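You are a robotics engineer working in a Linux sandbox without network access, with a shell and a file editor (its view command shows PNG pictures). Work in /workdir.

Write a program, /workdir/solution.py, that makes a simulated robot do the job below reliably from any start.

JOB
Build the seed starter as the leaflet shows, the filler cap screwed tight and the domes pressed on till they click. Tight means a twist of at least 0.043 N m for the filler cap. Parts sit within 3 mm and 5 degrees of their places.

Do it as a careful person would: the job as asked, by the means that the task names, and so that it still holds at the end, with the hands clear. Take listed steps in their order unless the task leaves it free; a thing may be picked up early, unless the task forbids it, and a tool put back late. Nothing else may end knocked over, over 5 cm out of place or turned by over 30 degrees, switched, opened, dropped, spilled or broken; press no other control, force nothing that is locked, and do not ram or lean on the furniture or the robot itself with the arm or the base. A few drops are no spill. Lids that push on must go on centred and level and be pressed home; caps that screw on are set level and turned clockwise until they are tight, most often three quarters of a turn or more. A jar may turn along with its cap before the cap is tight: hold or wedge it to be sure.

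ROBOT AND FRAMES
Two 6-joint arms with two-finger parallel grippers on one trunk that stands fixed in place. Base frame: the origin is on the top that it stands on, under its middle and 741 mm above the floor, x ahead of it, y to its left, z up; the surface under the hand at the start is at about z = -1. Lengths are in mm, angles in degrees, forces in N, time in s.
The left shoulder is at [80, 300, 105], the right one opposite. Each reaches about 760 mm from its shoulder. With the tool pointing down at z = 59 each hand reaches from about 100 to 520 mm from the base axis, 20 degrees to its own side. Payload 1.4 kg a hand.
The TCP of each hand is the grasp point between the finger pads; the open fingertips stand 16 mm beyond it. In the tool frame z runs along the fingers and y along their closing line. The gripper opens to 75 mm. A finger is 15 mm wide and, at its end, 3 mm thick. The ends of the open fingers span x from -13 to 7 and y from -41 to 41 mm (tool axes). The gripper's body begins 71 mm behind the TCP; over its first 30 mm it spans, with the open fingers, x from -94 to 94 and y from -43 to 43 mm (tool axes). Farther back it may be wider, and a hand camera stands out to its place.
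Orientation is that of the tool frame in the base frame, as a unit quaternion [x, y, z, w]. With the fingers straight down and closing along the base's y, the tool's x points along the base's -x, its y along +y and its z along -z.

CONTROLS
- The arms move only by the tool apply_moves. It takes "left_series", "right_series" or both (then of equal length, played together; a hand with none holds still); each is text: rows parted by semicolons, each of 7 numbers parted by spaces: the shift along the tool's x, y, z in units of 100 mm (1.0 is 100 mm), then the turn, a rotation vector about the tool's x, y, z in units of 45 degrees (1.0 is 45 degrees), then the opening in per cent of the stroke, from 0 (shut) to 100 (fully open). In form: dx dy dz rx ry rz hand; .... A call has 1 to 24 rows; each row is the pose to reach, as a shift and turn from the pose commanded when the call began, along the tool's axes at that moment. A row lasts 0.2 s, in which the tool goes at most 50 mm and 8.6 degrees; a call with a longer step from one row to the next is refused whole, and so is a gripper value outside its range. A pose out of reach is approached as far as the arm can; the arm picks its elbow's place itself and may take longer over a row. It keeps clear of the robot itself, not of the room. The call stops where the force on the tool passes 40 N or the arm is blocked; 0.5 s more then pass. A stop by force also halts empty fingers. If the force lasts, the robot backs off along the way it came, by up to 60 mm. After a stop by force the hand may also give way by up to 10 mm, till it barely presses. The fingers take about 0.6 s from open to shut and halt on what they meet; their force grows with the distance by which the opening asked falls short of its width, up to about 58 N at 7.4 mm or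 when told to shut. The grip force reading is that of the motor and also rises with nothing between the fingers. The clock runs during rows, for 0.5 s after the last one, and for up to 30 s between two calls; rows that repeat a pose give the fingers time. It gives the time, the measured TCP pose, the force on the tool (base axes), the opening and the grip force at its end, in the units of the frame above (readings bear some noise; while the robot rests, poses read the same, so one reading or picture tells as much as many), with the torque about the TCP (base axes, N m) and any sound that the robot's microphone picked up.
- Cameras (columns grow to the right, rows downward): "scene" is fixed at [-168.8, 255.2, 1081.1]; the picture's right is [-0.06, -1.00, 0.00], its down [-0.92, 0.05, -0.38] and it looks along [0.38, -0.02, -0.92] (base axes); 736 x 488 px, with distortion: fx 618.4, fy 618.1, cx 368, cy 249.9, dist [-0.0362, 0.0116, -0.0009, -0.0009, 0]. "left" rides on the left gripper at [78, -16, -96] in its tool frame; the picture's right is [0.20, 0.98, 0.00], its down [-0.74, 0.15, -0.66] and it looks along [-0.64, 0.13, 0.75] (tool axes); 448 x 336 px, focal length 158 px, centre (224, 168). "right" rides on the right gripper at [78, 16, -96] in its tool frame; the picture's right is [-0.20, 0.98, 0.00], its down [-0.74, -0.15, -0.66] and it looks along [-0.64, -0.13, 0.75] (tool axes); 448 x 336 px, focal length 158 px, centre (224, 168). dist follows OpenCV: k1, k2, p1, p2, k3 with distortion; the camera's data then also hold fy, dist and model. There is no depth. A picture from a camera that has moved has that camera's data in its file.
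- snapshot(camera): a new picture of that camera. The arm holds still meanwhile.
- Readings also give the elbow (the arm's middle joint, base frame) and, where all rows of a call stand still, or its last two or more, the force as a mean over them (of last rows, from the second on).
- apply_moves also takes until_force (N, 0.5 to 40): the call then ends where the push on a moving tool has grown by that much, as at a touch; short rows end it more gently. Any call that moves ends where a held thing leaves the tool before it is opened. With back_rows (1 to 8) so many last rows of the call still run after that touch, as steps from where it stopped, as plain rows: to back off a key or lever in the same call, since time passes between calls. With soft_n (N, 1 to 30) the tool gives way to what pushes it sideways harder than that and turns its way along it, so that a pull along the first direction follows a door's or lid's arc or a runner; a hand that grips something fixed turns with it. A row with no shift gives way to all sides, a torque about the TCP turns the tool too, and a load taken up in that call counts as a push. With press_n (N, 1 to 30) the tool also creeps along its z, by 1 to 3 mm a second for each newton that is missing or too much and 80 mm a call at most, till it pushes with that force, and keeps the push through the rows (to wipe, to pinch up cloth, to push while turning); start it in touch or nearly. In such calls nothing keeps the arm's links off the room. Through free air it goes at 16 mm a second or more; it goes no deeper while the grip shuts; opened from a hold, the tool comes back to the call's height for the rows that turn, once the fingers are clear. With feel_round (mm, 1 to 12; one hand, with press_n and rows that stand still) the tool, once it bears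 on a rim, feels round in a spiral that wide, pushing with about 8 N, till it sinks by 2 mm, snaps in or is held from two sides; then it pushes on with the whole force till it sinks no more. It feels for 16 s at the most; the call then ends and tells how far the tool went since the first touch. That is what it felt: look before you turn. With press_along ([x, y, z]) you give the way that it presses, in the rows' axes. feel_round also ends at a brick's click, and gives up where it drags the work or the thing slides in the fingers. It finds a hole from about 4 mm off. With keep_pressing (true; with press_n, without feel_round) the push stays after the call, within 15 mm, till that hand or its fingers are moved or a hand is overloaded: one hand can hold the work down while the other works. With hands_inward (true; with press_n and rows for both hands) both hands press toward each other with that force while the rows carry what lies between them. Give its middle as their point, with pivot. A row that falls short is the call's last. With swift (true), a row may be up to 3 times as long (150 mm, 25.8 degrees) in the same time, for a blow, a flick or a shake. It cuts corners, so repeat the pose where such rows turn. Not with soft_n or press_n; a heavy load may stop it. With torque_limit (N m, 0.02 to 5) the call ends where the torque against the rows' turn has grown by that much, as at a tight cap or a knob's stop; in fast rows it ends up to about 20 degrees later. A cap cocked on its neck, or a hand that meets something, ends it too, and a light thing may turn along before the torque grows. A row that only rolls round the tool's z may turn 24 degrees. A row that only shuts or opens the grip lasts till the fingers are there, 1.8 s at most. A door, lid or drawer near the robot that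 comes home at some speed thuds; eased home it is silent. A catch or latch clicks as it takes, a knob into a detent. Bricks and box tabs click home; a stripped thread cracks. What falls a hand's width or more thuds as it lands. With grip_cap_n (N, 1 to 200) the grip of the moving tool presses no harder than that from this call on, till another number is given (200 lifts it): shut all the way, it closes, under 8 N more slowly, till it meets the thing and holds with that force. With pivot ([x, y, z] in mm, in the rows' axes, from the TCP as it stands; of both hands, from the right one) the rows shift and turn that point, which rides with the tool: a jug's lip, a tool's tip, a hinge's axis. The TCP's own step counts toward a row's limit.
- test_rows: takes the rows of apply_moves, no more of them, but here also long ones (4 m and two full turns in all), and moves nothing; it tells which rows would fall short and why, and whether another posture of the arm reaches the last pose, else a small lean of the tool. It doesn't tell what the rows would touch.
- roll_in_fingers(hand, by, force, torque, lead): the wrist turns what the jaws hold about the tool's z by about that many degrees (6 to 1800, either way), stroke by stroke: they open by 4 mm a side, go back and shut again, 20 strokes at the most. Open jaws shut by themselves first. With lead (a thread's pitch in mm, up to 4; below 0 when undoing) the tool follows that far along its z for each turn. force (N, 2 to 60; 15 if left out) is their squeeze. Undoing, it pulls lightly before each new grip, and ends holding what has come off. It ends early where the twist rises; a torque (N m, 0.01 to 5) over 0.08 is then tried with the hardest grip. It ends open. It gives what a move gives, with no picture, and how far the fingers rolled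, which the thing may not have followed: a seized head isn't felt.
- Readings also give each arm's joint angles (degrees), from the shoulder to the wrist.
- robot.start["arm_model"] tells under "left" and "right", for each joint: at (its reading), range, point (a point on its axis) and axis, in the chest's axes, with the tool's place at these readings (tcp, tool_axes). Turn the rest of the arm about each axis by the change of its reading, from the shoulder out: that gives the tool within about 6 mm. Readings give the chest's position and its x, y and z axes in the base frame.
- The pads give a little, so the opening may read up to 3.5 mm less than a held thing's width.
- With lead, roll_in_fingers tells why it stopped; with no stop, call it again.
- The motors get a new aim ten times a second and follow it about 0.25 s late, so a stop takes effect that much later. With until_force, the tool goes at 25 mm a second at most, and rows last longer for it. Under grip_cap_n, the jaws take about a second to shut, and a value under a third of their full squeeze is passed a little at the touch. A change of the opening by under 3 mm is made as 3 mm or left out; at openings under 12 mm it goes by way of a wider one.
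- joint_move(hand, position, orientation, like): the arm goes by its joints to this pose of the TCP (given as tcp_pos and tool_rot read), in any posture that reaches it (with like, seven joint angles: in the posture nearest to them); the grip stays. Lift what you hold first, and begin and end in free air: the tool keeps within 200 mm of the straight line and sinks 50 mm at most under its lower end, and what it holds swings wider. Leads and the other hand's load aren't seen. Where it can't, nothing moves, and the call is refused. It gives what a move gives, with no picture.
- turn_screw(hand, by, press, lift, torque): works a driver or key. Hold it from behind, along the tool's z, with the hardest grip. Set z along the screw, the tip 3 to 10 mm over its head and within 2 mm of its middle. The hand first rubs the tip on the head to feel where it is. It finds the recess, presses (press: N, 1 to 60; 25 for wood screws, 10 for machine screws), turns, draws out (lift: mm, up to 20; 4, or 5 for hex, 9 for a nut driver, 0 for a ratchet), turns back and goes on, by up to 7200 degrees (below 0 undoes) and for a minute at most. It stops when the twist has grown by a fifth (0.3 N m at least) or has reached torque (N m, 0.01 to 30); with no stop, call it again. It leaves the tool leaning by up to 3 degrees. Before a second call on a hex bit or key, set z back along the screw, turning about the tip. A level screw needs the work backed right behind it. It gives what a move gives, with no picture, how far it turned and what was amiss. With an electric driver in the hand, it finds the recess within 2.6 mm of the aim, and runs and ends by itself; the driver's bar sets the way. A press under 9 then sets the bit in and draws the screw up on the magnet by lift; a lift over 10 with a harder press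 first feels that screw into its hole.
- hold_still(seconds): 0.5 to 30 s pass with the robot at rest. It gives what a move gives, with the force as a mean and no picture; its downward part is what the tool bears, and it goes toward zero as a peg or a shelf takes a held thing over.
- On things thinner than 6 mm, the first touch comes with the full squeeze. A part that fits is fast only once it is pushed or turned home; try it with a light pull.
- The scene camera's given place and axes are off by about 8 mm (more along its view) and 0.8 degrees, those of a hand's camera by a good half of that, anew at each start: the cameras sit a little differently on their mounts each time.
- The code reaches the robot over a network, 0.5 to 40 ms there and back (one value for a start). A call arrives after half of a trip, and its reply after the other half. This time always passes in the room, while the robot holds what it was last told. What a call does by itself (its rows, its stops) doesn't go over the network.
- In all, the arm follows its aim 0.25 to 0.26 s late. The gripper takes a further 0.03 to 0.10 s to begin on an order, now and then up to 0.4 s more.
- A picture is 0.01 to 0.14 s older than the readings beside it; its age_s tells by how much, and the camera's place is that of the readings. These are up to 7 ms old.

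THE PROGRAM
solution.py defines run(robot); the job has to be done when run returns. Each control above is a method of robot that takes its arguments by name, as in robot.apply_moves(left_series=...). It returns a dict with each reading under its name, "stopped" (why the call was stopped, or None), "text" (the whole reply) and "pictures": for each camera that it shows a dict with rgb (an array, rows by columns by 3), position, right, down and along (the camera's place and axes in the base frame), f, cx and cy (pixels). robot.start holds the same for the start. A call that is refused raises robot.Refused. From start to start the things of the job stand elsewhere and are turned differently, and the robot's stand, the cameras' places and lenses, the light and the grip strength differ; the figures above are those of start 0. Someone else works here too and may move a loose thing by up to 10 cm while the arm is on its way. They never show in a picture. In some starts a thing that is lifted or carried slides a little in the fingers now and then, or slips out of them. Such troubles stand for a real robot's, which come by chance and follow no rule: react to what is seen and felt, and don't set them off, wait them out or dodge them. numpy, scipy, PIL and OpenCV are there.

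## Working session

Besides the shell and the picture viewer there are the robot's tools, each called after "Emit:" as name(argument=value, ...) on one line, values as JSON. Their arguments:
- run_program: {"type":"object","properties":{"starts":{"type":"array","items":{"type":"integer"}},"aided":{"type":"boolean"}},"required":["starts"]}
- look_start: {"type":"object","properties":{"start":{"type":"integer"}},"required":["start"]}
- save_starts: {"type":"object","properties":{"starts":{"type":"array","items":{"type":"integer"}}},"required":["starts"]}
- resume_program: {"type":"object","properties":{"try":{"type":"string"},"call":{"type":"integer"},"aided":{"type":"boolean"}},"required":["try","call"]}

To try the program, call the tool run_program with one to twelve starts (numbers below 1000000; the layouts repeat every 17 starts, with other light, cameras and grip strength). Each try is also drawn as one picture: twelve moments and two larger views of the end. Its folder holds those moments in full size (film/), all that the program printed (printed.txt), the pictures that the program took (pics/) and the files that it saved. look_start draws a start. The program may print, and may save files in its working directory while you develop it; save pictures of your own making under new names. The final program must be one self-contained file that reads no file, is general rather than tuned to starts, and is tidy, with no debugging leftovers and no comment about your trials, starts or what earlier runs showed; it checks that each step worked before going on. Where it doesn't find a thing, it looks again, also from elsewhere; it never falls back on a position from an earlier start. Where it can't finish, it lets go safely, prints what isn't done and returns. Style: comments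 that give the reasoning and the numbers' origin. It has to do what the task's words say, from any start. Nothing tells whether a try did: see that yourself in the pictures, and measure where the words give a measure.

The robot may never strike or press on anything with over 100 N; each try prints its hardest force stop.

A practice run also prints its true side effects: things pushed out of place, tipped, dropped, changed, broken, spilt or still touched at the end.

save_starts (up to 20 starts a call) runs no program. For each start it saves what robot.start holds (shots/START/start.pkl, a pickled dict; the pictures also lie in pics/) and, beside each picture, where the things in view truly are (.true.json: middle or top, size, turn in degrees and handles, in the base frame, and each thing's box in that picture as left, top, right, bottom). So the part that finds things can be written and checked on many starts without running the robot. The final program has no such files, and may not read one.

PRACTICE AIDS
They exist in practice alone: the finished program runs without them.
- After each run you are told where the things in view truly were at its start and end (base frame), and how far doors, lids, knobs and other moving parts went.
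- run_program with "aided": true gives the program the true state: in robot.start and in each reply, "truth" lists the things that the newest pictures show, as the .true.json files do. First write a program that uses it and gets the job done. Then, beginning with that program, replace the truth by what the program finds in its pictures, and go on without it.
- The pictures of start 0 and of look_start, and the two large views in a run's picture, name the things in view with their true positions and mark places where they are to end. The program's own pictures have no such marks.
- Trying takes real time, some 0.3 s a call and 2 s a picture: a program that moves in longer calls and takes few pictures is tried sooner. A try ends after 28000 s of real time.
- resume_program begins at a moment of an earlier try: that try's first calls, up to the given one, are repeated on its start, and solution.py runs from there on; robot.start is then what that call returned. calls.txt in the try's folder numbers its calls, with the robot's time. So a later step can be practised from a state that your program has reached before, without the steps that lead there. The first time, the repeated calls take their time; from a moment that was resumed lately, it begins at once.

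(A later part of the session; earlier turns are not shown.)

```bash
cd /workdir && ls && wc -l src/*.py && cat src/a_geom.py src/b_kit.py
```

```text
V2.pkl
__pycache__
cal.py
dev.py
dry.py
ed.py
ex
fing.py
kerr.py
kin.py
layouts.npy
lg.py
mask2.npy
mk.sh
model.pkl
mont.py
n.sh
ov.py
pics
plan_views.py
plot.py
runs
shots
shp.py
solution.py
src
start0
t.py
t2.py
t3.py
t4.py
t5.py
t6.py
tr.py
v
views2.pkl
vote.py
  223 src/a_geom.py
  118 src/b_kit.py
  161 src/c_arm.py
  546 src/d_see.py
  195 src/e_move.py
  111 src/f_hand.py
  209 src/g_job.py
  101 src/z_dev.py
 1664 total
from collections import namedtuple

import cv2
import numpy as np
from scipy.linalg import block_diag
from scipy.ndimage import gaussian_filter, maximum_filter1d
from scipy.spatial.transform import Rotation

# ---------------------------------------------------------------- poses
# A pose is a 4 x 4 matrix. Lengths are in mm; angles are in degrees wherever
# they are written as numbers, and in radians inside rotation vectors.

X, Y, Z = np.eye(3)


def turn(w):
    return cv2.Rodrigues(np.asarray(w, float))[0]


def rotvec(R):
    return cv2.Rodrigues(np.ascontiguousarray(R[:3, :3]))[0].ravel()


def rx(a):
    return turn(X * np.radians(a))


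def ry(a):
    return turn(Y * np.radians(a))


def rz(a):
    return turn(Z * np.radians(a))


def pose(p=(0, 0, 0), R=None):
    T = np.eye(4)
    T[:3, 3] = p
    if R is not None:
        T[:3, :3] = R
    return T


def inv(T):
    return pose(-T[:3, :3].T @ T[:3, 3], T[:3, :3].T)


def carry(T, points):
    return np.asarray(points, float) @ T[:3, :3].T + T[:3, 3]


def nudged(T, d):
    """T shifted by d[:3] and turned about its own origin by d[3:], in the outer axes."""
    return pose(T[:3, 3] + d[:3], turn(d[3:]) @ T[:3, :3])


def offset(T, start):
    """The d for which nudged(start, d) is T."""
    return np.r_[T[:3, 3] - start[:3, 3], rotvec(T[:3, :3] @ start[:3, :3].T)]


def raised(T, mm):
    return pose(mm * Z) @ T


def norm(v):
    return np.linalg.norm(v, axis=-1)


def unit(v):
    return v / np.maximum(norm(v), 1e-9)[..., None]


def yaw_of(T):
    return np.degrees(np.arctan2(T[1, 0], T[0, 0]))


def tilt_of(T):
    return np.degrees(np.arccos(np.clip(T[2, 2], -1, 1)))


def wrap(a, period=360):
    return (a + period / 2) % period - period / 2


# ---------------------------------------------------------------- solids

SPACING = 2.5  # mm between the points on an edge: two or three pixels at working distance


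class Solid:
    """A profile swept round an upright axis, along circles or along rectangles.

    A ring is (radius, z) or (half length, half width, z). The rings run with
    the material on their left: out along the bottom, up the outside, in over
    the top and down the inside. Rings listed in mute make no visible edge.
    """

    def __init__(self, centre, rings, mute=(), holes=()):
        self.centre = np.array([*centre, 0.0])
        self.round = len(rings[0]) == 2
        self.rings = np.array([(r[0], r[-2], r[-1]) for r in rings], float)
        self.holes = holes
        step = np.diff(self.rings[:, [0, 2]], axis=0)
        self.normals = unit(np.c_[step[:, 1], -step[:, 0]])
        top = self.rings.max(axis=0)
        low = self.rings[:, 2].min()
        self.box = self.centre + np.array([[-top[0], -top[1], low], top])
        edges = [self._ring(k) for k in range(len(rings)) if self.rings[k, 0] > 0 and k not in mute]
        if not self.round:
            edges += [self._corners(k) for k in range(len(step)) if abs(step[k, 1]) > SPACING]
        self.edges = np.concatenate(edges)

    @staticmethod
    def _spread(length):
        n = max(1, int(length / SPACING + 0.37))
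        return (np.arange(n) + 0.5) / n

    def _ring(self, k):
        """Rows of point, tangent and the normals of the two faces that meet at ring k."""
        a, b, z = self.rings[k]
        if self.round:
            t = 2 * np.pi * self._spread(2 * np.pi * max(a, 7))
            out = np.c_[np.cos(t), np.sin(t), 0 * t]
            points = a * out
        else:
            sides = [(X, a, b), (Y, b, a), (-X, a, b), (-Y, b, a)]
            spans = [(2 * self._spread(2 * half) - 1) * half for _, _, half in sides]
            points = np.vstack([d * far + np.outer(t, np.cross(Z, d)) for (d, far, _), t in zip(sides, spans)])
            out = np.vstack([np.tile(d, (len(t), 1)) for (d, _, _), t in zip(sides, spans)])
        faces = self.normals[[max(k - 1, 0), min(k, len(self.normals) - 1)]]
        return np.stack([points + self.centre + z * Z, np.cross(Z, out)] + [out * n[0] + Z * n[1] for n in faces], 1)

    def _corners(self, k):
        """The upright edges. Long ones get no more points than short ones, or they would outvote the ends."""
        (a, b, z0), (_, _, z1) = self.rings[k:k + 2]
        side = self.normals[k, 0]
        return np.array([[self.centre + (i * a, j * b, z0 + t * (z1 - z0)), Z, i * side * X, j * side * Y]
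                         for i in (-1, 1) for j in (-1, 1) for t in self._spread(min(abs(z1 - z0), 40))])

    def outline(self, eye):
        """Points and tangents of the edges that face the eye, and for each the
        way out of the solid if it lies on the silhouette (else zero)."""
        P, T, N1, N2 = self.edges.transpose(1, 0, 2)
        view = unit(eye - P)
        c1, c2 = (view * N1).sum(1), (view * N2).sum(1)
        rows = [np.stack([P, T, (N1 + N2) * (c1 * c2 < 0)[:, None]], 1)[np.maximum(c1, c2) > 0]]
        e = eye - self.centre
        for k, (nr, nz) in enumerate(self.normals if self.round else ()):
            (r0, _, z0), (r1, _, z1) = self.rings[k:k + 2]
            if nr < 0.05 or abs(graze := (nr * r0 + nz * (z0 - e[2])) / (nr * norm(e[:2]) + 1e-9)) >= 1:
                continue
            t = self._spread(np.hypot(r1 - r0, z1 - z0))[:, None]
            for a in np.arctan2(e[1], e[0]) + np.arccos(graze) * np.array([-1, 1]):
                out = np.array([np.cos(a), np.sin(a), 0])
                along = (r1 - r0) * out + (z1 - z0) * Z
                points = self.centre + r0 * out + z0 * Z + t * along
                rows.append(np.stack([points, unit(along) + 0 * t, nr * out + nz * Z + 0 * t], 1))
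        return np.concatenate(rows)

    def distance(self, points):
        """How far points are from the solid, taken as its widest ring at all heights; below 0 inside."""
        def beside(half):
            d = np.abs(p[:, :2]) - half
            return norm(p[:, :2]) - half[0] if self.round else norm(np.maximum(d, 0)) + np.minimum(d.max(1), 0)

        p = points - self.centre
        side = beside(self.box[1, :2] - self.centre[:2])
        over = np.maximum(self.box[0, 2] - p[:, 2], p[:, 2] - self.box[1, 2])
        d = np.hypot(np.maximum(side, 0), np.maximum(over, 0)) + np.minimum(np.maximum(side, over), 0)
        if not self.round and len(self.rings) > 4:
            d = np.maximum(d, np.minimum(-beside(self.rings[-2, :2]), p[:, 2] - self.rings[-1, 2]))
        return d

    def first_hit(self, eye, rays):
        """How far along each ray (in its own lengths) the solid is first met; inf for a miss."""
        found = np.full(len(rays), np.inf)
        rays = np.where(np.abs(rays) < 1e-9, 1e-9, rays)
        slabs = (self.box[:, None] + [[[-0.1]], [[0.1]]] - eye) / rays
        near = np.maximum(slabs.min(0).max(1), 0) <= slabs.max(0).min(1)
        if not near.any():
            return found
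        e, d = eye - self.centre, rays[near]
        best = found[near]
        for r0, r1 in zip(self.rings, self.rings[1:]):
            if r0[2] == r1[2]:
                t = (r0[2] - e[2]) / d[:, 2]
                xy = e[:2] + t[:, None] * d[:, :2]
                within = [norm(xy) < r[0] if self.round else (np.abs(xy) < r[:2]).all(1) for r in (r0, r1)]
                met = within[0] != within[1]
                for x, radius in self.holes:
                    met &= norm(xy - (x, 0)) > radius
                best = np.where(met & (t > 0) & (t < best), t, best)
                continue
            if self.round:
                slope = (r1[0] - r0[0]) / (r1[2] - r0[2])
                radius = r0[0] + slope * (e[2] - r0[2])
                a = d[:, 0] ** 2 + d[:, 1] ** 2 - (slope * d[:, 2]) ** 2
                b = d[:, :2] @ e[:2] - radius * slope * d[:, 2]
                disc = b * b - a * (e[:2] @ e[:2] - radius ** 2)
                met = disc > 0
                both = [(-b + s * np.sqrt(np.abs(disc))) / a for s in (-1, 1)]
            else:
                walls = (np.array([[-r0[:2]], [r0[:2]]]) - e[:2]) / d[:, :2]
                both = [walls.min(0).max(1), walls.max(0).min(1)]
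                met = both[0] < both[1]
            for t in both:
                z = e[2] + t * d[:, 2]
                best = np.where(met & ((z - r0[2]) * (z - r1[2]) < 0) & (t > 0) & (t < best), t, best)
        found[near] = best
        return found


def block(centre, a, b, z0, z1, **more):
    return Solid(centre, [(0, 0, z0), (a, b, z0), (a, b, z1), (0, 0, z1)], **more)


def well(centre, a, b, wall, z0, z1, floor, **more):
    """An open box with the inner half sizes a and b."""
    A, B = a + wall, b + wall
    return Solid(centre, [(0, 0, z0), (A, B, z0), (A, B, z1), (a, b, z1), (a, b, floor), (0, 0, floor)], **more)


# ---------------------------------------------------------------- the kit
# The shapes were measured from hand camera pictures, for a tank 250 mm long.
# All parts share one scale, which is measured at run time. Each part's origin
# is under its middle; x runs along the tank toward the filler neck, y toward
# the mast's socket.

USUAL_SCALE = 0.97
HOLES = (-88.0, -26.0, 36.0)  # x of the deck's pod holes
NECK_X = 94.0
SOCKET = np.array([0.0, 66.6, 73.1])  # mouth of the tank's mast socket
BAY = np.array([88.1, 0.0, 13.0])  # mouth of the tank's pump bay
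LAMP_SLEEVE = np.array([0.0, 37.7, 0.0])  # mouth of the lamp head's sleeve

SHAPES = {
    "board": [block((0, -55.2), 350.3, 150.1, -9, 0), block((251.2, -155.4), 96, 35, 0, 42.2),
              block((251.2, -60.4), 96, 25, 0, 20), well((-190.3, 45), 11.4, 7, 7.4, 0, 35.2, 0.5, mute=[4])],
    "tank": [well((0, 0), 119.5, 49.5, 5.5, 0, 75, 5, mute=[4]),
             well(BAY[:2], 18.8, 15.7, 3.9, 5, BAY[2], 5.1, mute=[1, 4]),
             well(SOCKET[:2], 10.6, 6.6, 5, 0, SOCKET[2], 5, mute=[4])],
    "pump": [block((0, 0), 17.3, 14.5, 0, 29.7), Solid((0, 0), [(0, 29.7), (6.4, 29.7), (6.4, 64), (0, 64)])],
    "deck": [block((0, 0), 125, 55, 7.8, 12.2, holes=[(x, 19.3) for x in HOLES]),
             Solid((NECK_X, 0), [(0, 12.2), (13, 12.2), (13, 31.9), (8.6, 32.2), (8.6, 12.2)], mute=[1, 4])]
            + [Solid((x, 0), [(20, 12.2), (19.2, 12.2), (18.8, 8), (20, 8)], mute=[0, 3]) for x in HOLES],
    "cap": [Solid((0, 0), [(0, 0.3), (17.5, 0.3), (17.3, 14.7), (0, 15.5)])],
    "basket": [Solid((0, 0), [(0, 0), (12, 0), (18, 40.4), (25.1, 40.4), (25.1, 48.6), (20.6, 48.6), (20.6, 54.1),
                              (19.4, 55.1), (15.8, 55.1), (10, 3), (0, 3)], mute=[5, 7, 9])],
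    "pellet": [Solid((0, 0), [(0, 0), (10.1, 0), (14.1, 40.5), (14.2, 58.2), (3, 58.2), (0, 58.2)], mute=[2])],
    "dome": [Solid((0, 0), [(0, 0), (24.4, 0), (24.4, 19.9), (20.8, 26.4), (12.1, 30.3), (0, 31)])],
    "mast": [block((0, 0), 9.3, 6, 0, 200), block((0, 0), 10, 5.3, 0, 200, mute=[1, 2])],
    "lamp": [block((0, -29.6), 100, 19.3, 0, 14.2), block((0, 8.5), 12.1, 20.8, 2, 13.9),
             block(LAMP_SLEEVE[:2], 14.3, 10.4, 0, 28)],
}

# Name, shape, rough colour (red, green, blue) and the spot (x, y, z, turn) at
# which the kit is laid out on its board. A spot only says where to look
# first: no part is touched before it has been seen.
PACKING = [
    ("tank", "tank", (105, 130, 108), (0, 0, 0, 0)),
    ("pump", "pump", (50, 90, 150), (-190.3, -155.2, 0, 0)),
    ("deck", "deck", (200, 190, 170), (0, -143.5, 0, 0)),
    ("cap", "cap", (35, 60, 110), (-190.3, -65.2, 0, 0)),
    ("yellow basket", "basket", (160, 135, 30), (185, -155.6, 2, 0)),
    ("purple basket", "basket", (80, 40, 95), (251, -155.6, 2, 0)),
    ("orange basket", "basket", (180, 80, 25), (317, -155.6, 2, 0)),
    ("mast", "mast", None, (-190.3, 45, 0, 0)),
    ("lamp", "lamp", (200, 190, 170), (-283.3, -54.9, 0, -90)),
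]
PACKING += [(f"pellet {i + 1}", "pellet", (70, 48, 32), (185 + 66 * i, -60.5, 0, 0)) for i in range(3)]
PACKING += [(f"dome {i + 1}", "dome", (160, 165, 155), (185 + 66 * i, 34.7, 0, 0)) for i in range(3)]

# The leaflet's steps in their order: the part, what it goes on, and its seat there.
BASKETS = ("yellow basket", "purple basket", "orange basket")
STEPS = [("pump", "tank", (BAY[0], 0, 5.1)), ("deck", "tank", (0, 0, 67.2)), ("cap", "deck", (NECK_X, 0, 19.5))]
STEPS += [(name, "deck", (x, 0, -28.2)) for name, x in zip(BASKETS, HOLES)]
STEPS += [(f"pellet {i + 1}", name, (0, 0, 3.7)) for i, name in enumerate(BASKETS)]
STEPS += [(f"dome {i + 1}", name, (0, 0, 48.8)) for i, name in enumerate(BASKETS)]
STEPS += [("mast", "tank", (0, SOCKET[1], 5)), ("lamp", "mast", (0, -LAMP_SLEEVE[1], 176))]

# The turn after which a part looks the same again; 0 for the round ones.
SYMMETRY = {"board": 360, "tank": 360, "pump": 360, "deck": 360, "mast": 180, "lamp": 360,
            "cap": 0, "basket": 0, "pellet": 0, "dome": 0}

# ---------------------------------------------------------------- the hand

STROKE = 75.0
# The hand camera's rated place on the tool; its true place is found at run time.
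MOUNT = pose((78.6, -16.2, -97.3), Rotation.from_matrix(
    [[0.2028, -0.7387, -0.6428], [0.9792, 0.1530, 0.1331], [0.0, -0.6565, 0.7543]]).as_matrix())
# A finger's corners as tool x, distance outward from its pad, tool z, measured
# from pictures at several openings: back root, back of the tip, front of the
# tip (inside, outside), knee, outer root, inner root.
FINGER = np.array([[-69.25, 3.24, -58.08], [-9.67, 0, 10.72], [5.75, -0.11, 16.31], [5.75, 3.08, 16.31],
                   [7.57, 7.29, -13.36], [6.21, 24.16, -50.93], [7.82, 3.18, -59.03]])
# Its cross-sections from the tip back: z at the front and back, x at the front and back, inner and outer face.
FINGER_SECTIONS = [(16.3, 10.7, 5.8, -9.7, 0, 3.1), (-13.4, -13.4, 7.6, -30.5, 1.2, 7.3),
                   (-51, -51, 8, -63, 2.9, 24.2), (-70, -70, 8, -75, 3.3, 25.5)]


def finger_hulls(gap):
    """Corners of the convex pieces of both fingers, in tool axes."""
    cuts = [np.array([(x, gap / 2 + y, z) for x, z in ((xf, zf), (xb, zb)) for y in (y0, y1)])
            for zf, zb, xf, xb, y0, y1 in FINGER_SECTIONS]
    return [np.vstack(pair) * (1, side, 1) for pair in zip(cuts, cuts[1:]) for side in (-1, 1)]


def finger_outline(gap):
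    """Points, tangents and outward ways on the fingers' silhouettes, in tool axes."""
    rows = []
    for side in (-1, 1):
        corners = (FINGER + (0, gap / 2, 0)) * (1, side, 1)
        sees_pad = gap > (15 if side > 0 else 40)
        edges = [(2, 3, 0, 2), (3, 4, 0, 10), (4, 5, 0, 20)]
        edges += [(0, 1, 0.25, 26), (1, 2, 0, 3)] if sees_pad else [(6, 2, 0.2, 20)] if 5 < gap < 25 else []
        for a, b, begin, n in edges:
            t = begin + (1 - begin) * (np.arange(n)[:, None] + 0.5) / n
            along = corners[b] - corners[a]
            points = corners[a] + t * along
            rows.append(np.stack([points, unit(along) + 0 * t, points - corners.mean(0)], 1))
    return np.concatenate(rows)


def lattice(low, high, step):
    """Points all over the surface of a box."""
    counts = np.maximum(2, np.ceil((np.array(high) - low) / step).astype(int) + 1)
    index = np.indices(counts).reshape(3, -1).T
    index = index[((index == 0) | (index == counts - 1)).any(1)]
    return low + index / (counts - 1) * (np.array(high) - low)


# The gripper's body, its motor, the camera and the camera's bracket.
BODY = np.vstack([lattice((-94, -48, -110), (10, 48, -66), 24), lattice((-80, -36, -200), (-8, 36, -110), 30),
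                  lattice((58, -38, -122), (98, 6, -76), 22), lattice((10, -30, -150), (60, 10, -110), 40)])


def hand_points(gap):
    """Points all over the hand, in tool axes, for keeping it clear of things."""
    t = np.linspace(0, 1, 4, endpoint=False)[:, None, None]
    return np.vstack([BODY] + [(h[:4] + t * (h[4:] - h[:4])).reshape(-1, 3) for h in finger_hulls(gap)])
```

```bash
cd /workdir && cat src/c_arm.py src/e_move.py
```

```text
# ---------------------------------------------------------------- the arm

class Trouble(Exception):
    """A step did not go as planned; the caller looks again and tries anew."""


class Slipped(Trouble):
    """The held part has left the fingers."""


class CutShort(Trouble):
    """The robot has stopped a move."""


JOINTS = [0, 1, 3, 4, 5, 6]  # the third of the seven readings is a fixed joint
STIFFNESS = np.radians([80, 80, 80, 10, 10, 10])  # N m per degree, from pressing on the table
ROW_MM, ROW_DEGREES = 48.0, 8.3  # just under what one row may do


class Arm:
    """The left arm as its motors see it: kinematics, aims, readings and friction.

    A joint is a soft spring with dry friction. It stays put until its aim is
    a degree or so ahead and then trails it by about that much. This lag is
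    learnt on the way and added to the aims.
    """

    def __init__(self, robot):
        self.robot = robot
        model = robot.start["arm_model"]["left"]
        chest = np.array(robot.start["chest position"])
        self.zero = np.array(model["at"])[JOINTS]
        self.limits = np.array(model["range"])[JOINTS]
        self.points = np.array(model["point"])[JOINTS] + chest
        self.axes = unit(np.array(model["axis"])[JOINTS])
        self.home = pose(model["tcp"] + chest, Rotation.from_matrix(np.array(model["tool_axes"]).T).as_matrix())
        self.lags = np.zeros((6, 2))  # per joint: bias, and friction beyond the usual
        self.lag_doubt = np.tile(np.diag([0.2, 0.3]) ** 2, (6, 1, 1))
        self.opening = STROKE
        self.least_gap = -np.inf  # while something is held: under this the fingers have lost it
        self.sounds = ""
        self.read(robot.start)
        self.aim = self.q.copy()
        self.aim_known = False

    def frames(self, q):
        """The tool's pose, and a point and the axis of each joint."""
        R, t = np.eye(3), np.zeros(3)
        points, axes = np.empty((6, 3)), np.empty((6, 3))
        for i, angle in enumerate(np.radians(q - self.zero)):
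            points[i], axes[i] = R @ self.points[i] + t, R @ self.axes[i]
            R = R @ turn(self.axes[i] * angle)
            t = points[i] - R @ self.points[i]
        return pose(t, R) @ self.home, points, axes

    def tool(self, q):
        return self.frames(q)[0]

    def jacobian(self, q, point=(0, 0, 0)):
        """Shift and turn of a point of the tool for one degree of each joint."""
        T, points, axes = self.frames(q)
        return np.radians(np.vstack([np.cross(axes, carry(T, point) - points).T, axes.T]))

    def solve(self, T, seed=None):
        """Joint angles for a tool pose, elbow up; None if there are none."""
        if seed is None:
            bearing = np.degrees(np.arctan2(*(T[:2, 3] - self.points[0, :2])[::-1]))
            heading = np.degrees(np.arctan2(-T[0, 1], T[1, 1]))
            seed = [-bearing, 10, 100, 55, 90, wrap(heading - bearing)]
        q = np.array(seed, float)
        weights = np.array([1, 1, 1, 200, 200, 200.0])
        for _ in range(40):
            miss = offset(T, self.tool(q)) * weights
            if norm(miss) < 0.005:
                return q
            J = self.jacobian(q) * weights[:, None]
            step = np.linalg.solve(J.T @ J + 1e-3 * np.eye(6), J.T @ miss)
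            q += step * min(1, 25 / np.abs(step).max())
        return None

    def room(self, q):
        """Degrees to the nearest joint limit."""
        return -np.inf if q is None else min((q - self.limits[:, 0]).min(), (self.limits[:, 1] - q).min())

    def gravity(self, q):
        """Torque of the arm's weight on each joint, from rough link masses."""
        T, P, axes = self.frames(q)
        masses = np.array([0, 1.4, 1.0, 0.45, 0.4, 0.8])
        centres = np.array([P[0], (P[1] + P[2]) / 2, (P[2] + P[3]) / 2, (P[3] + P[4]) / 2, P[5],
                            carry(T, (-30, -2, -100))])
        moments = np.cumsum((masses[:, None] * centres)[::-1], 0)[::-1] - np.cumsum(masses[::-1])[::-1, None] * P
        return 9.81e-3 * (np.cross(moments, -Z) * axes).sum(1)

    def lag(self, q, way):
        """How far the aims must lead for the joints to slide the given ways (-1 to 1)."""
        usual = np.array([0.5, 0.3 + 0.14 * abs(self.gravity(q)[1]), 1.15, 1.3, 1.2, 0.9])
        return self.lags[:, 0] + way * (usual + self.lags[:, 1])

    def learn_lag(self, before, way):
        """Kalman update of the lags from a free move whose joints last slid the given ways."""
        surprise = self.aim - self.q - self.lag(self.q, way)
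        self.lag_doubt += np.diag([0.03, 0.02]) ** 2 * (1 + np.abs(self.q - before).max() / 3)
        for j in np.flatnonzero((way != 0) & (np.abs(surprise) < 0.9)):
            h = np.array([1, way[j]])
            gain = self.lag_doubt[j] @ h / (h @ self.lag_doubt[j] @ h + 0.18 ** 2)
            self.lags[j] += gain * surprise[j]
            self.lag_doubt[j] -= np.outer(gain, h @ self.lag_doubt[j])

    def read(self, reply):
        angles = np.array(reply["left_joint angles"])[JOINTS]
        T = pose(reply["left_tcp_pos"], Rotation.from_quat(reply["left_tool_rot"]).as_matrix())
        # Angles and pose are rounded separately, so together they tell a little more.
        weights = np.array([0.2, 0.2, 0.2, 40, 40, 40])
        J = self.jacobian(angles) * weights[:, None]
        self.q = angles + np.linalg.solve(J.T @ J + np.eye(6), J.T @ (offset(T, self.tool(angles)) * weights))
        self.gap = reply["left_finger_gap"]
        self.force = np.array(reply["left_force"])
        self.moment = np.array(reply["left_moment"])
        self.reply = reply
        self.sounds += str(reply.get("heard") or "")

    def retake(self, q):
        """Rows count from the commanded pose, which a stop changes. Only joint_move sets it outright."""
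        T = self.tool(q)
        try:
            self.read(self.robot.joint_move(hand="left", position=T[:3, 3].tolist(), like=np.insert(q, 2, 0).tolist(),
                                            orientation=Rotation.from_matrix(T[:3, :3]).as_quat().tolist()))
        except self.robot.Refused:
            self.aim = self.q.copy()
            return
        self.aim = q.copy()
        self.aim_known = not self.reply["stopped"]

    def series(self, aims):
        back = inv(self.tool(self.aim))
        rows = [(*(T[:3, 3] / 100), *(np.degrees(rotvec(T)) / 45), 100 * self.opening / STROKE)
                for T in (back @ self.tool(q) for q in aims)]
        return "; ".join(" ".join(f"{v:.6f}" for v in row) for row in rows)

    def send(self, aims, **options):
        """Run through the aims, one a row, with more rows put in where a step is too long."""
        rows = [self.aim]
        for q in np.clip(aims, self.limits[:, 0] + 0.3, self.limits[:, 1] - 0.3):
            last = rows[-1]
            d = offset(self.tool(q), self.tool(last))
            n = int(max(norm(d[:3]) / ROW_MM, np.degrees(norm(d[3:])) / ROW_DEGREES)) + 1
            rows += [last + (q - last) * (i + 1) / n for i in range(n)]
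        for first in range(1, len(rows), 24):
            some = rows[first:first + 24]
            reply = self.robot.apply_moves(left_series=self.series(some), **options)
            self.read(reply)
            self.aim = some[-1]
            why = reply["stopped"] or next((key for key in reply if "out of reach" in key), None)
            if why:
                self.aim, self.aim_known = self.q.copy(), False
            if self.gap < self.least_gap or "left the tool" in str(why):
                raise Slipped("it has slipped from the fingers")
            if why:
                raise CutShort(f"the move was cut short: {why}")


# ---------------------------------------------------------------- moving about

DOWN = np.diag([-1.0, 1, -1])
SHOULDER = np.eye(6)[1]
# From small steps of each joint in free air: the least that it moves once it
# slips, and the scatter of where it then stops (degrees).
LEAST_STEP = np.array([0.3, 0.35, 0.7, 0.2, 0.2, 0.3])
SCATTER = np.array([0.12, 0.2, 0.25, 0.12, 0.08, 0.15])


def hand_pose(point, heading=0, tilt=0):
    """A tool pose in a part's axes. At heading 0 the fingers close along x and the
    camera is in front; tilt swings the fingertips from straight down toward the back."""
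    return pose(point, rz(90 + heading) @ ry(-tilt) @ DOWN)


def eased(n):
    """n fractions of a way, setting off and arriving gently."""
    return (1 - np.cos(np.pi * np.arange(1, n + 1) / n)) / 2


class Mover:
    """Moves the hand in the world's axes. Joint angles here are the true ones, not the readings."""

    def __init__(self, robot):
        self.arm = Arm(robot)
        self.world = World(self.arm)

    @property
    def held(self):
        return next((part for part in self.world.parts.values() if part.parent == HAND), None)

    def solve(self, T, seed=None):
        return self.arm.solve(inv(self.world.stand()) @ T, seed)

    def room(self, q):
        return -np.inf if q is None else self.arm.room(q - self.world.joint_error(q, 0))

    def reach(self, T, seed=None):
        """Joint angles for a pose. High up the wrist cannot point straight down, so it may lean outward there."""
        side = unit(np.cross(T[:3, 3] - self.arm.points[0], Z))
        lean = 0
        while lean < 20 and (q := self.solve(nudged(T, np.r_[0, 0, 0, side * np.radians(lean)]), seed)) is not None:
            if self.room(q) > 1.8:
                return q
            lean += max(0.2, 0.6 * (2 - self.room(q)))
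        raise Trouble("the pose is out of reach")

    def extent(self):
        """Points all over the hand and what it holds, in tool axes."""
        points = hand_points(self.arm.gap)
        if self.held:
            points = np.vstack([points, carry(self.held.place, self.held.points * self.world.scale)])
        return points

    def clearance(self, tools, points, ignore=()):
        """For each tool pose, how far its points are from everything that stands about."""
        world = self.world
        P = np.concatenate([carry(T, points) for T in tools])
        on_board = carry(inv(world.where(world.board)), P)
        # The leaflet leans back behind the board. The robot's camera pole has a wide foot.
        leaflet = np.maximum(0.89 * (112 * world.scale + 0.51 * on_board[:, 2] - on_board[:, 1]), on_board[:, 2] - 280)
        pole = norm(P[:, :2])
        d = np.min([leaflet, P[:, 2] + 9 * world.scale, pole - 30, np.maximum(pole - 70, P[:, 2] - 110)], 0)
        for part, T in world.layout().items():
            if not part.in_hand and part not in ignore:
                local = carry(inv(T), P) / world.scale
                near = ((local > part.box[0] - 45) & (local < part.box[1] + 45)).all(1)
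                for solid in part.solids if near.any() else ():
                    d[near] = np.minimum(d[near], solid.distance(local[near]) * world.scale)
        return np.minimum(d.reshape(len(tools), -1).min(1), 40)

    def aim_for(self, q, way):
        lead = self.arm.lag(q, way)
        return q - self.world.joint_error(q, lead) + lead

    def follow(self, path, free=True, rest=2, **options):
        """Go through joint angles, one a row. A joint that need not move keeps its aim, and so stays stuck."""
        arm = self.arm
        if not arm.aim_known:
            arm.retake(arm.q)
        before, at, aim, aims = arm.q, self.world.joints(), arm.aim, []
        run = np.zeros(6)  # how far each joint has gone since it last turned back
        for q in path:
            step = np.where(np.abs(q - at) > 0.02, q - at, 0)
            run, at = np.where(step * run < 0, 0, run) + step, at + step
            aim = np.where(step != 0, self.aim_for(at, np.sign(run)), aim)
            aims.append(aim)
        arm.send(aims + [aim] * rest, **options)
        if free:
            arm.learn_lag(before, np.sign(run) * (np.abs(run) > 1.3 * LEAST_STEP))

    def glide(self, goal, step=6.0, free=True):
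        """Move the tool in a straight line, by about step mm a row."""
        start, q = self.world.tool(), self.world.joints()
        d = offset(goal, start)
        path = []
        for t in eased(3 + int(max(norm(d[:3]), 200 * norm(d[3:])) / step)):
            q = self.reach(nudged(start, t * d), q)
            path.append(q)
        self.follow(path, free)

    def route(self, q0, q1, margin):
        """The straight way in the joints, with the shoulder raised wherever something is near. None if that fails."""
        stand, points = self.world.stand(), self.extent()

        def clear(angles):
            # Height counts as well, since something may have been put in the way unseen.
            tools = [stand @ self.arm.tool(q) for q in angles]
            return np.c_[self.clearance(tools, points), [carry(T, points)[:, 2].min() / 3 for T in tools]]

        n = 3 + int(np.abs((q1 - q0) / [2.5, 2.5, 2.5, 4, 4, 6]).max())
        line = np.linspace(q0, q1, n)
        have = clear(line)
        ramp = 4 * np.arange(n)[:, None]
        need = np.minimum(margin, np.minimum(have[0] + ramp, have[-1] + ramp[::-1]))
        lift = np.zeros(n)
        while (low := (have < need).any(1)).any():
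            lift[low] += 2
            if lift.max() > 50:
                return None
            have[low] = clear(line[low] - np.outer(lift[low], SHOULDER))
        # One smooth arch over all the humps.
        for _ in range(n * n):
            lift[1:-1] = np.maximum(lift[1:-1], (lift[:-2] + lift[2:]) / 2)
        path = np.vstack([q0, line - np.outer(np.r_[lift[1], lift[1:-1], lift[-2]], SHOULDER), q1])
        return path if (clear(path[1:-1]) > need - 5).all() and min(map(self.room, path)) > 0 else None

    def travel(self, goal, margin=22):
        """Take the hand to a pose in free air, round whatever is in the way."""
        q0, q1 = self.world.joints(), self.reach(goal)
        path = self.route(q0, q1, margin)
        if path is None:
            # Drawn in and raised, the hand passes in front of the tallest things.
            stops = [q0, *(np.r_[q[0], -15, 105, 70, 90, q[5]] for q in (q0, q1)), q1]
            legs = [self.route(a, b, margin) for a, b in zip(stops, stops[1:])]
            if any(leg is None for leg in legs):
                raise Trouble("there is no free way")
            path = np.vstack(legs)
        far = np.r_[0, np.cumsum(norm(np.diff(path, axis=0) / [5, 5, 5, 6, 6, 6]) + 1e-6)]
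        at = eased(3 + int(far[-1] * 1.1)) * far[-1]
        self.follow(np.array([np.interp(at, far, angles) for angles in path.T]).T)

    def settle(self, goal, point=(0, 0, 0), across=1.0, height=1.5, degrees=1.5, tries=8, short=0):
        """Bring a point of the tool to where it is at the goal, using as few joints as will do:
        each one that moves adds its scatter. Returns whether it got within the tolerances.
        With short, it stops so much higher, on the arc along which a dip reaches the goal."""
        scaled = np.diag(1 / np.r_[across, across, height, np.radians(degrees) * np.ones(3)])
        if short:
            arc = self.arm.jacobian(self.world.joints(), point)[:, 1]
            scaled[:2, 2] = -arc[:2] / arc[2] / across
            goal = nudged(goal @ pose(point), short * arc / arc[2]) @ inv(pose(point))
        for left in range(tries, -1, -1):
            miss = scaled @ offset(goal @ pose(point), self.world.tool() @ pose(point))
            if np.abs(miss).max() < 1 or not left:
                return np.abs(miss).max() < 1
            q = self.world.joints()
            J = scaled @ self.arm.jacobian(q, point)
            options = []
            for chosen in np.indices([2] * 6).reshape(6, -1).T[1:]:
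                step = np.linalg.lstsq(J * chosen, miss, rcond=None)[0] * chosen
                remains = (miss - J @ step) ** 2 + (J * J) @ (chosen * SCATTER ** 2)
                options.append(((remains ** 2).sum(), step))
            step = min(options, key=lambda option: option[0])[1]
            # A step too small to break a joint loose is taken with a run-up.
            run_up = np.sign(step) * 1.7 * LEAST_STEP * (np.abs(step) < 1.3 * LEAST_STEP)
            self.follow([q - run_up] * (3 if run_up.any() else 0) + [q + step])
            if np.abs(q + step - self.world.joints()).max() > 1.3:
                return False  # something is in the way

    def nudge(self, shift, point, joints):
        """Shift a point of the tool along some world axes ({axis: mm}) by as many joints.
        The other joints stay stuck, so they add no scatter."""
        q, step = self.world.joints(), np.zeros(6)
        step[joints] = np.linalg.solve(self.arm.jacobian(q, point)[np.ix_(list(shift), joints)], list(shift.values()))
        self.follow([q + t * step for t in eased(5)], free=False)

    def dip(self, mm, point):
        self.nudge({2: -mm}, point, [1])

    def push(self, force, point=(0, 0, 0), rows=4):
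        """Lean on what the tool touches, with a force (N, world axes) through a point of the tool.
        Each joint's spring is wound up by its share, so the hand is not driven sideways."""
        q = self.world.joints()
        wound = np.degrees(self.arm.jacobian(q, point)[:3].T) @ force / 1000 / STIFFNESS
        lead = wound + self.arm.lag(q, np.clip(wound / 0.5, -1, 1))
        aim = q - self.world.joint_error(q, lead) + lead
        self.arm.send([self.arm.aim + t * (aim - self.arm.aim) for t in [*eased(rows), 1]])

    def relax(self):
        self.push(np.zeros(3), rows=2)

    def fingers(self, opening, **options):
        self.arm.opening = np.clip(opening, 0, STROKE)
        self.arm.send([self.arm.aim] * 3, **options)
```

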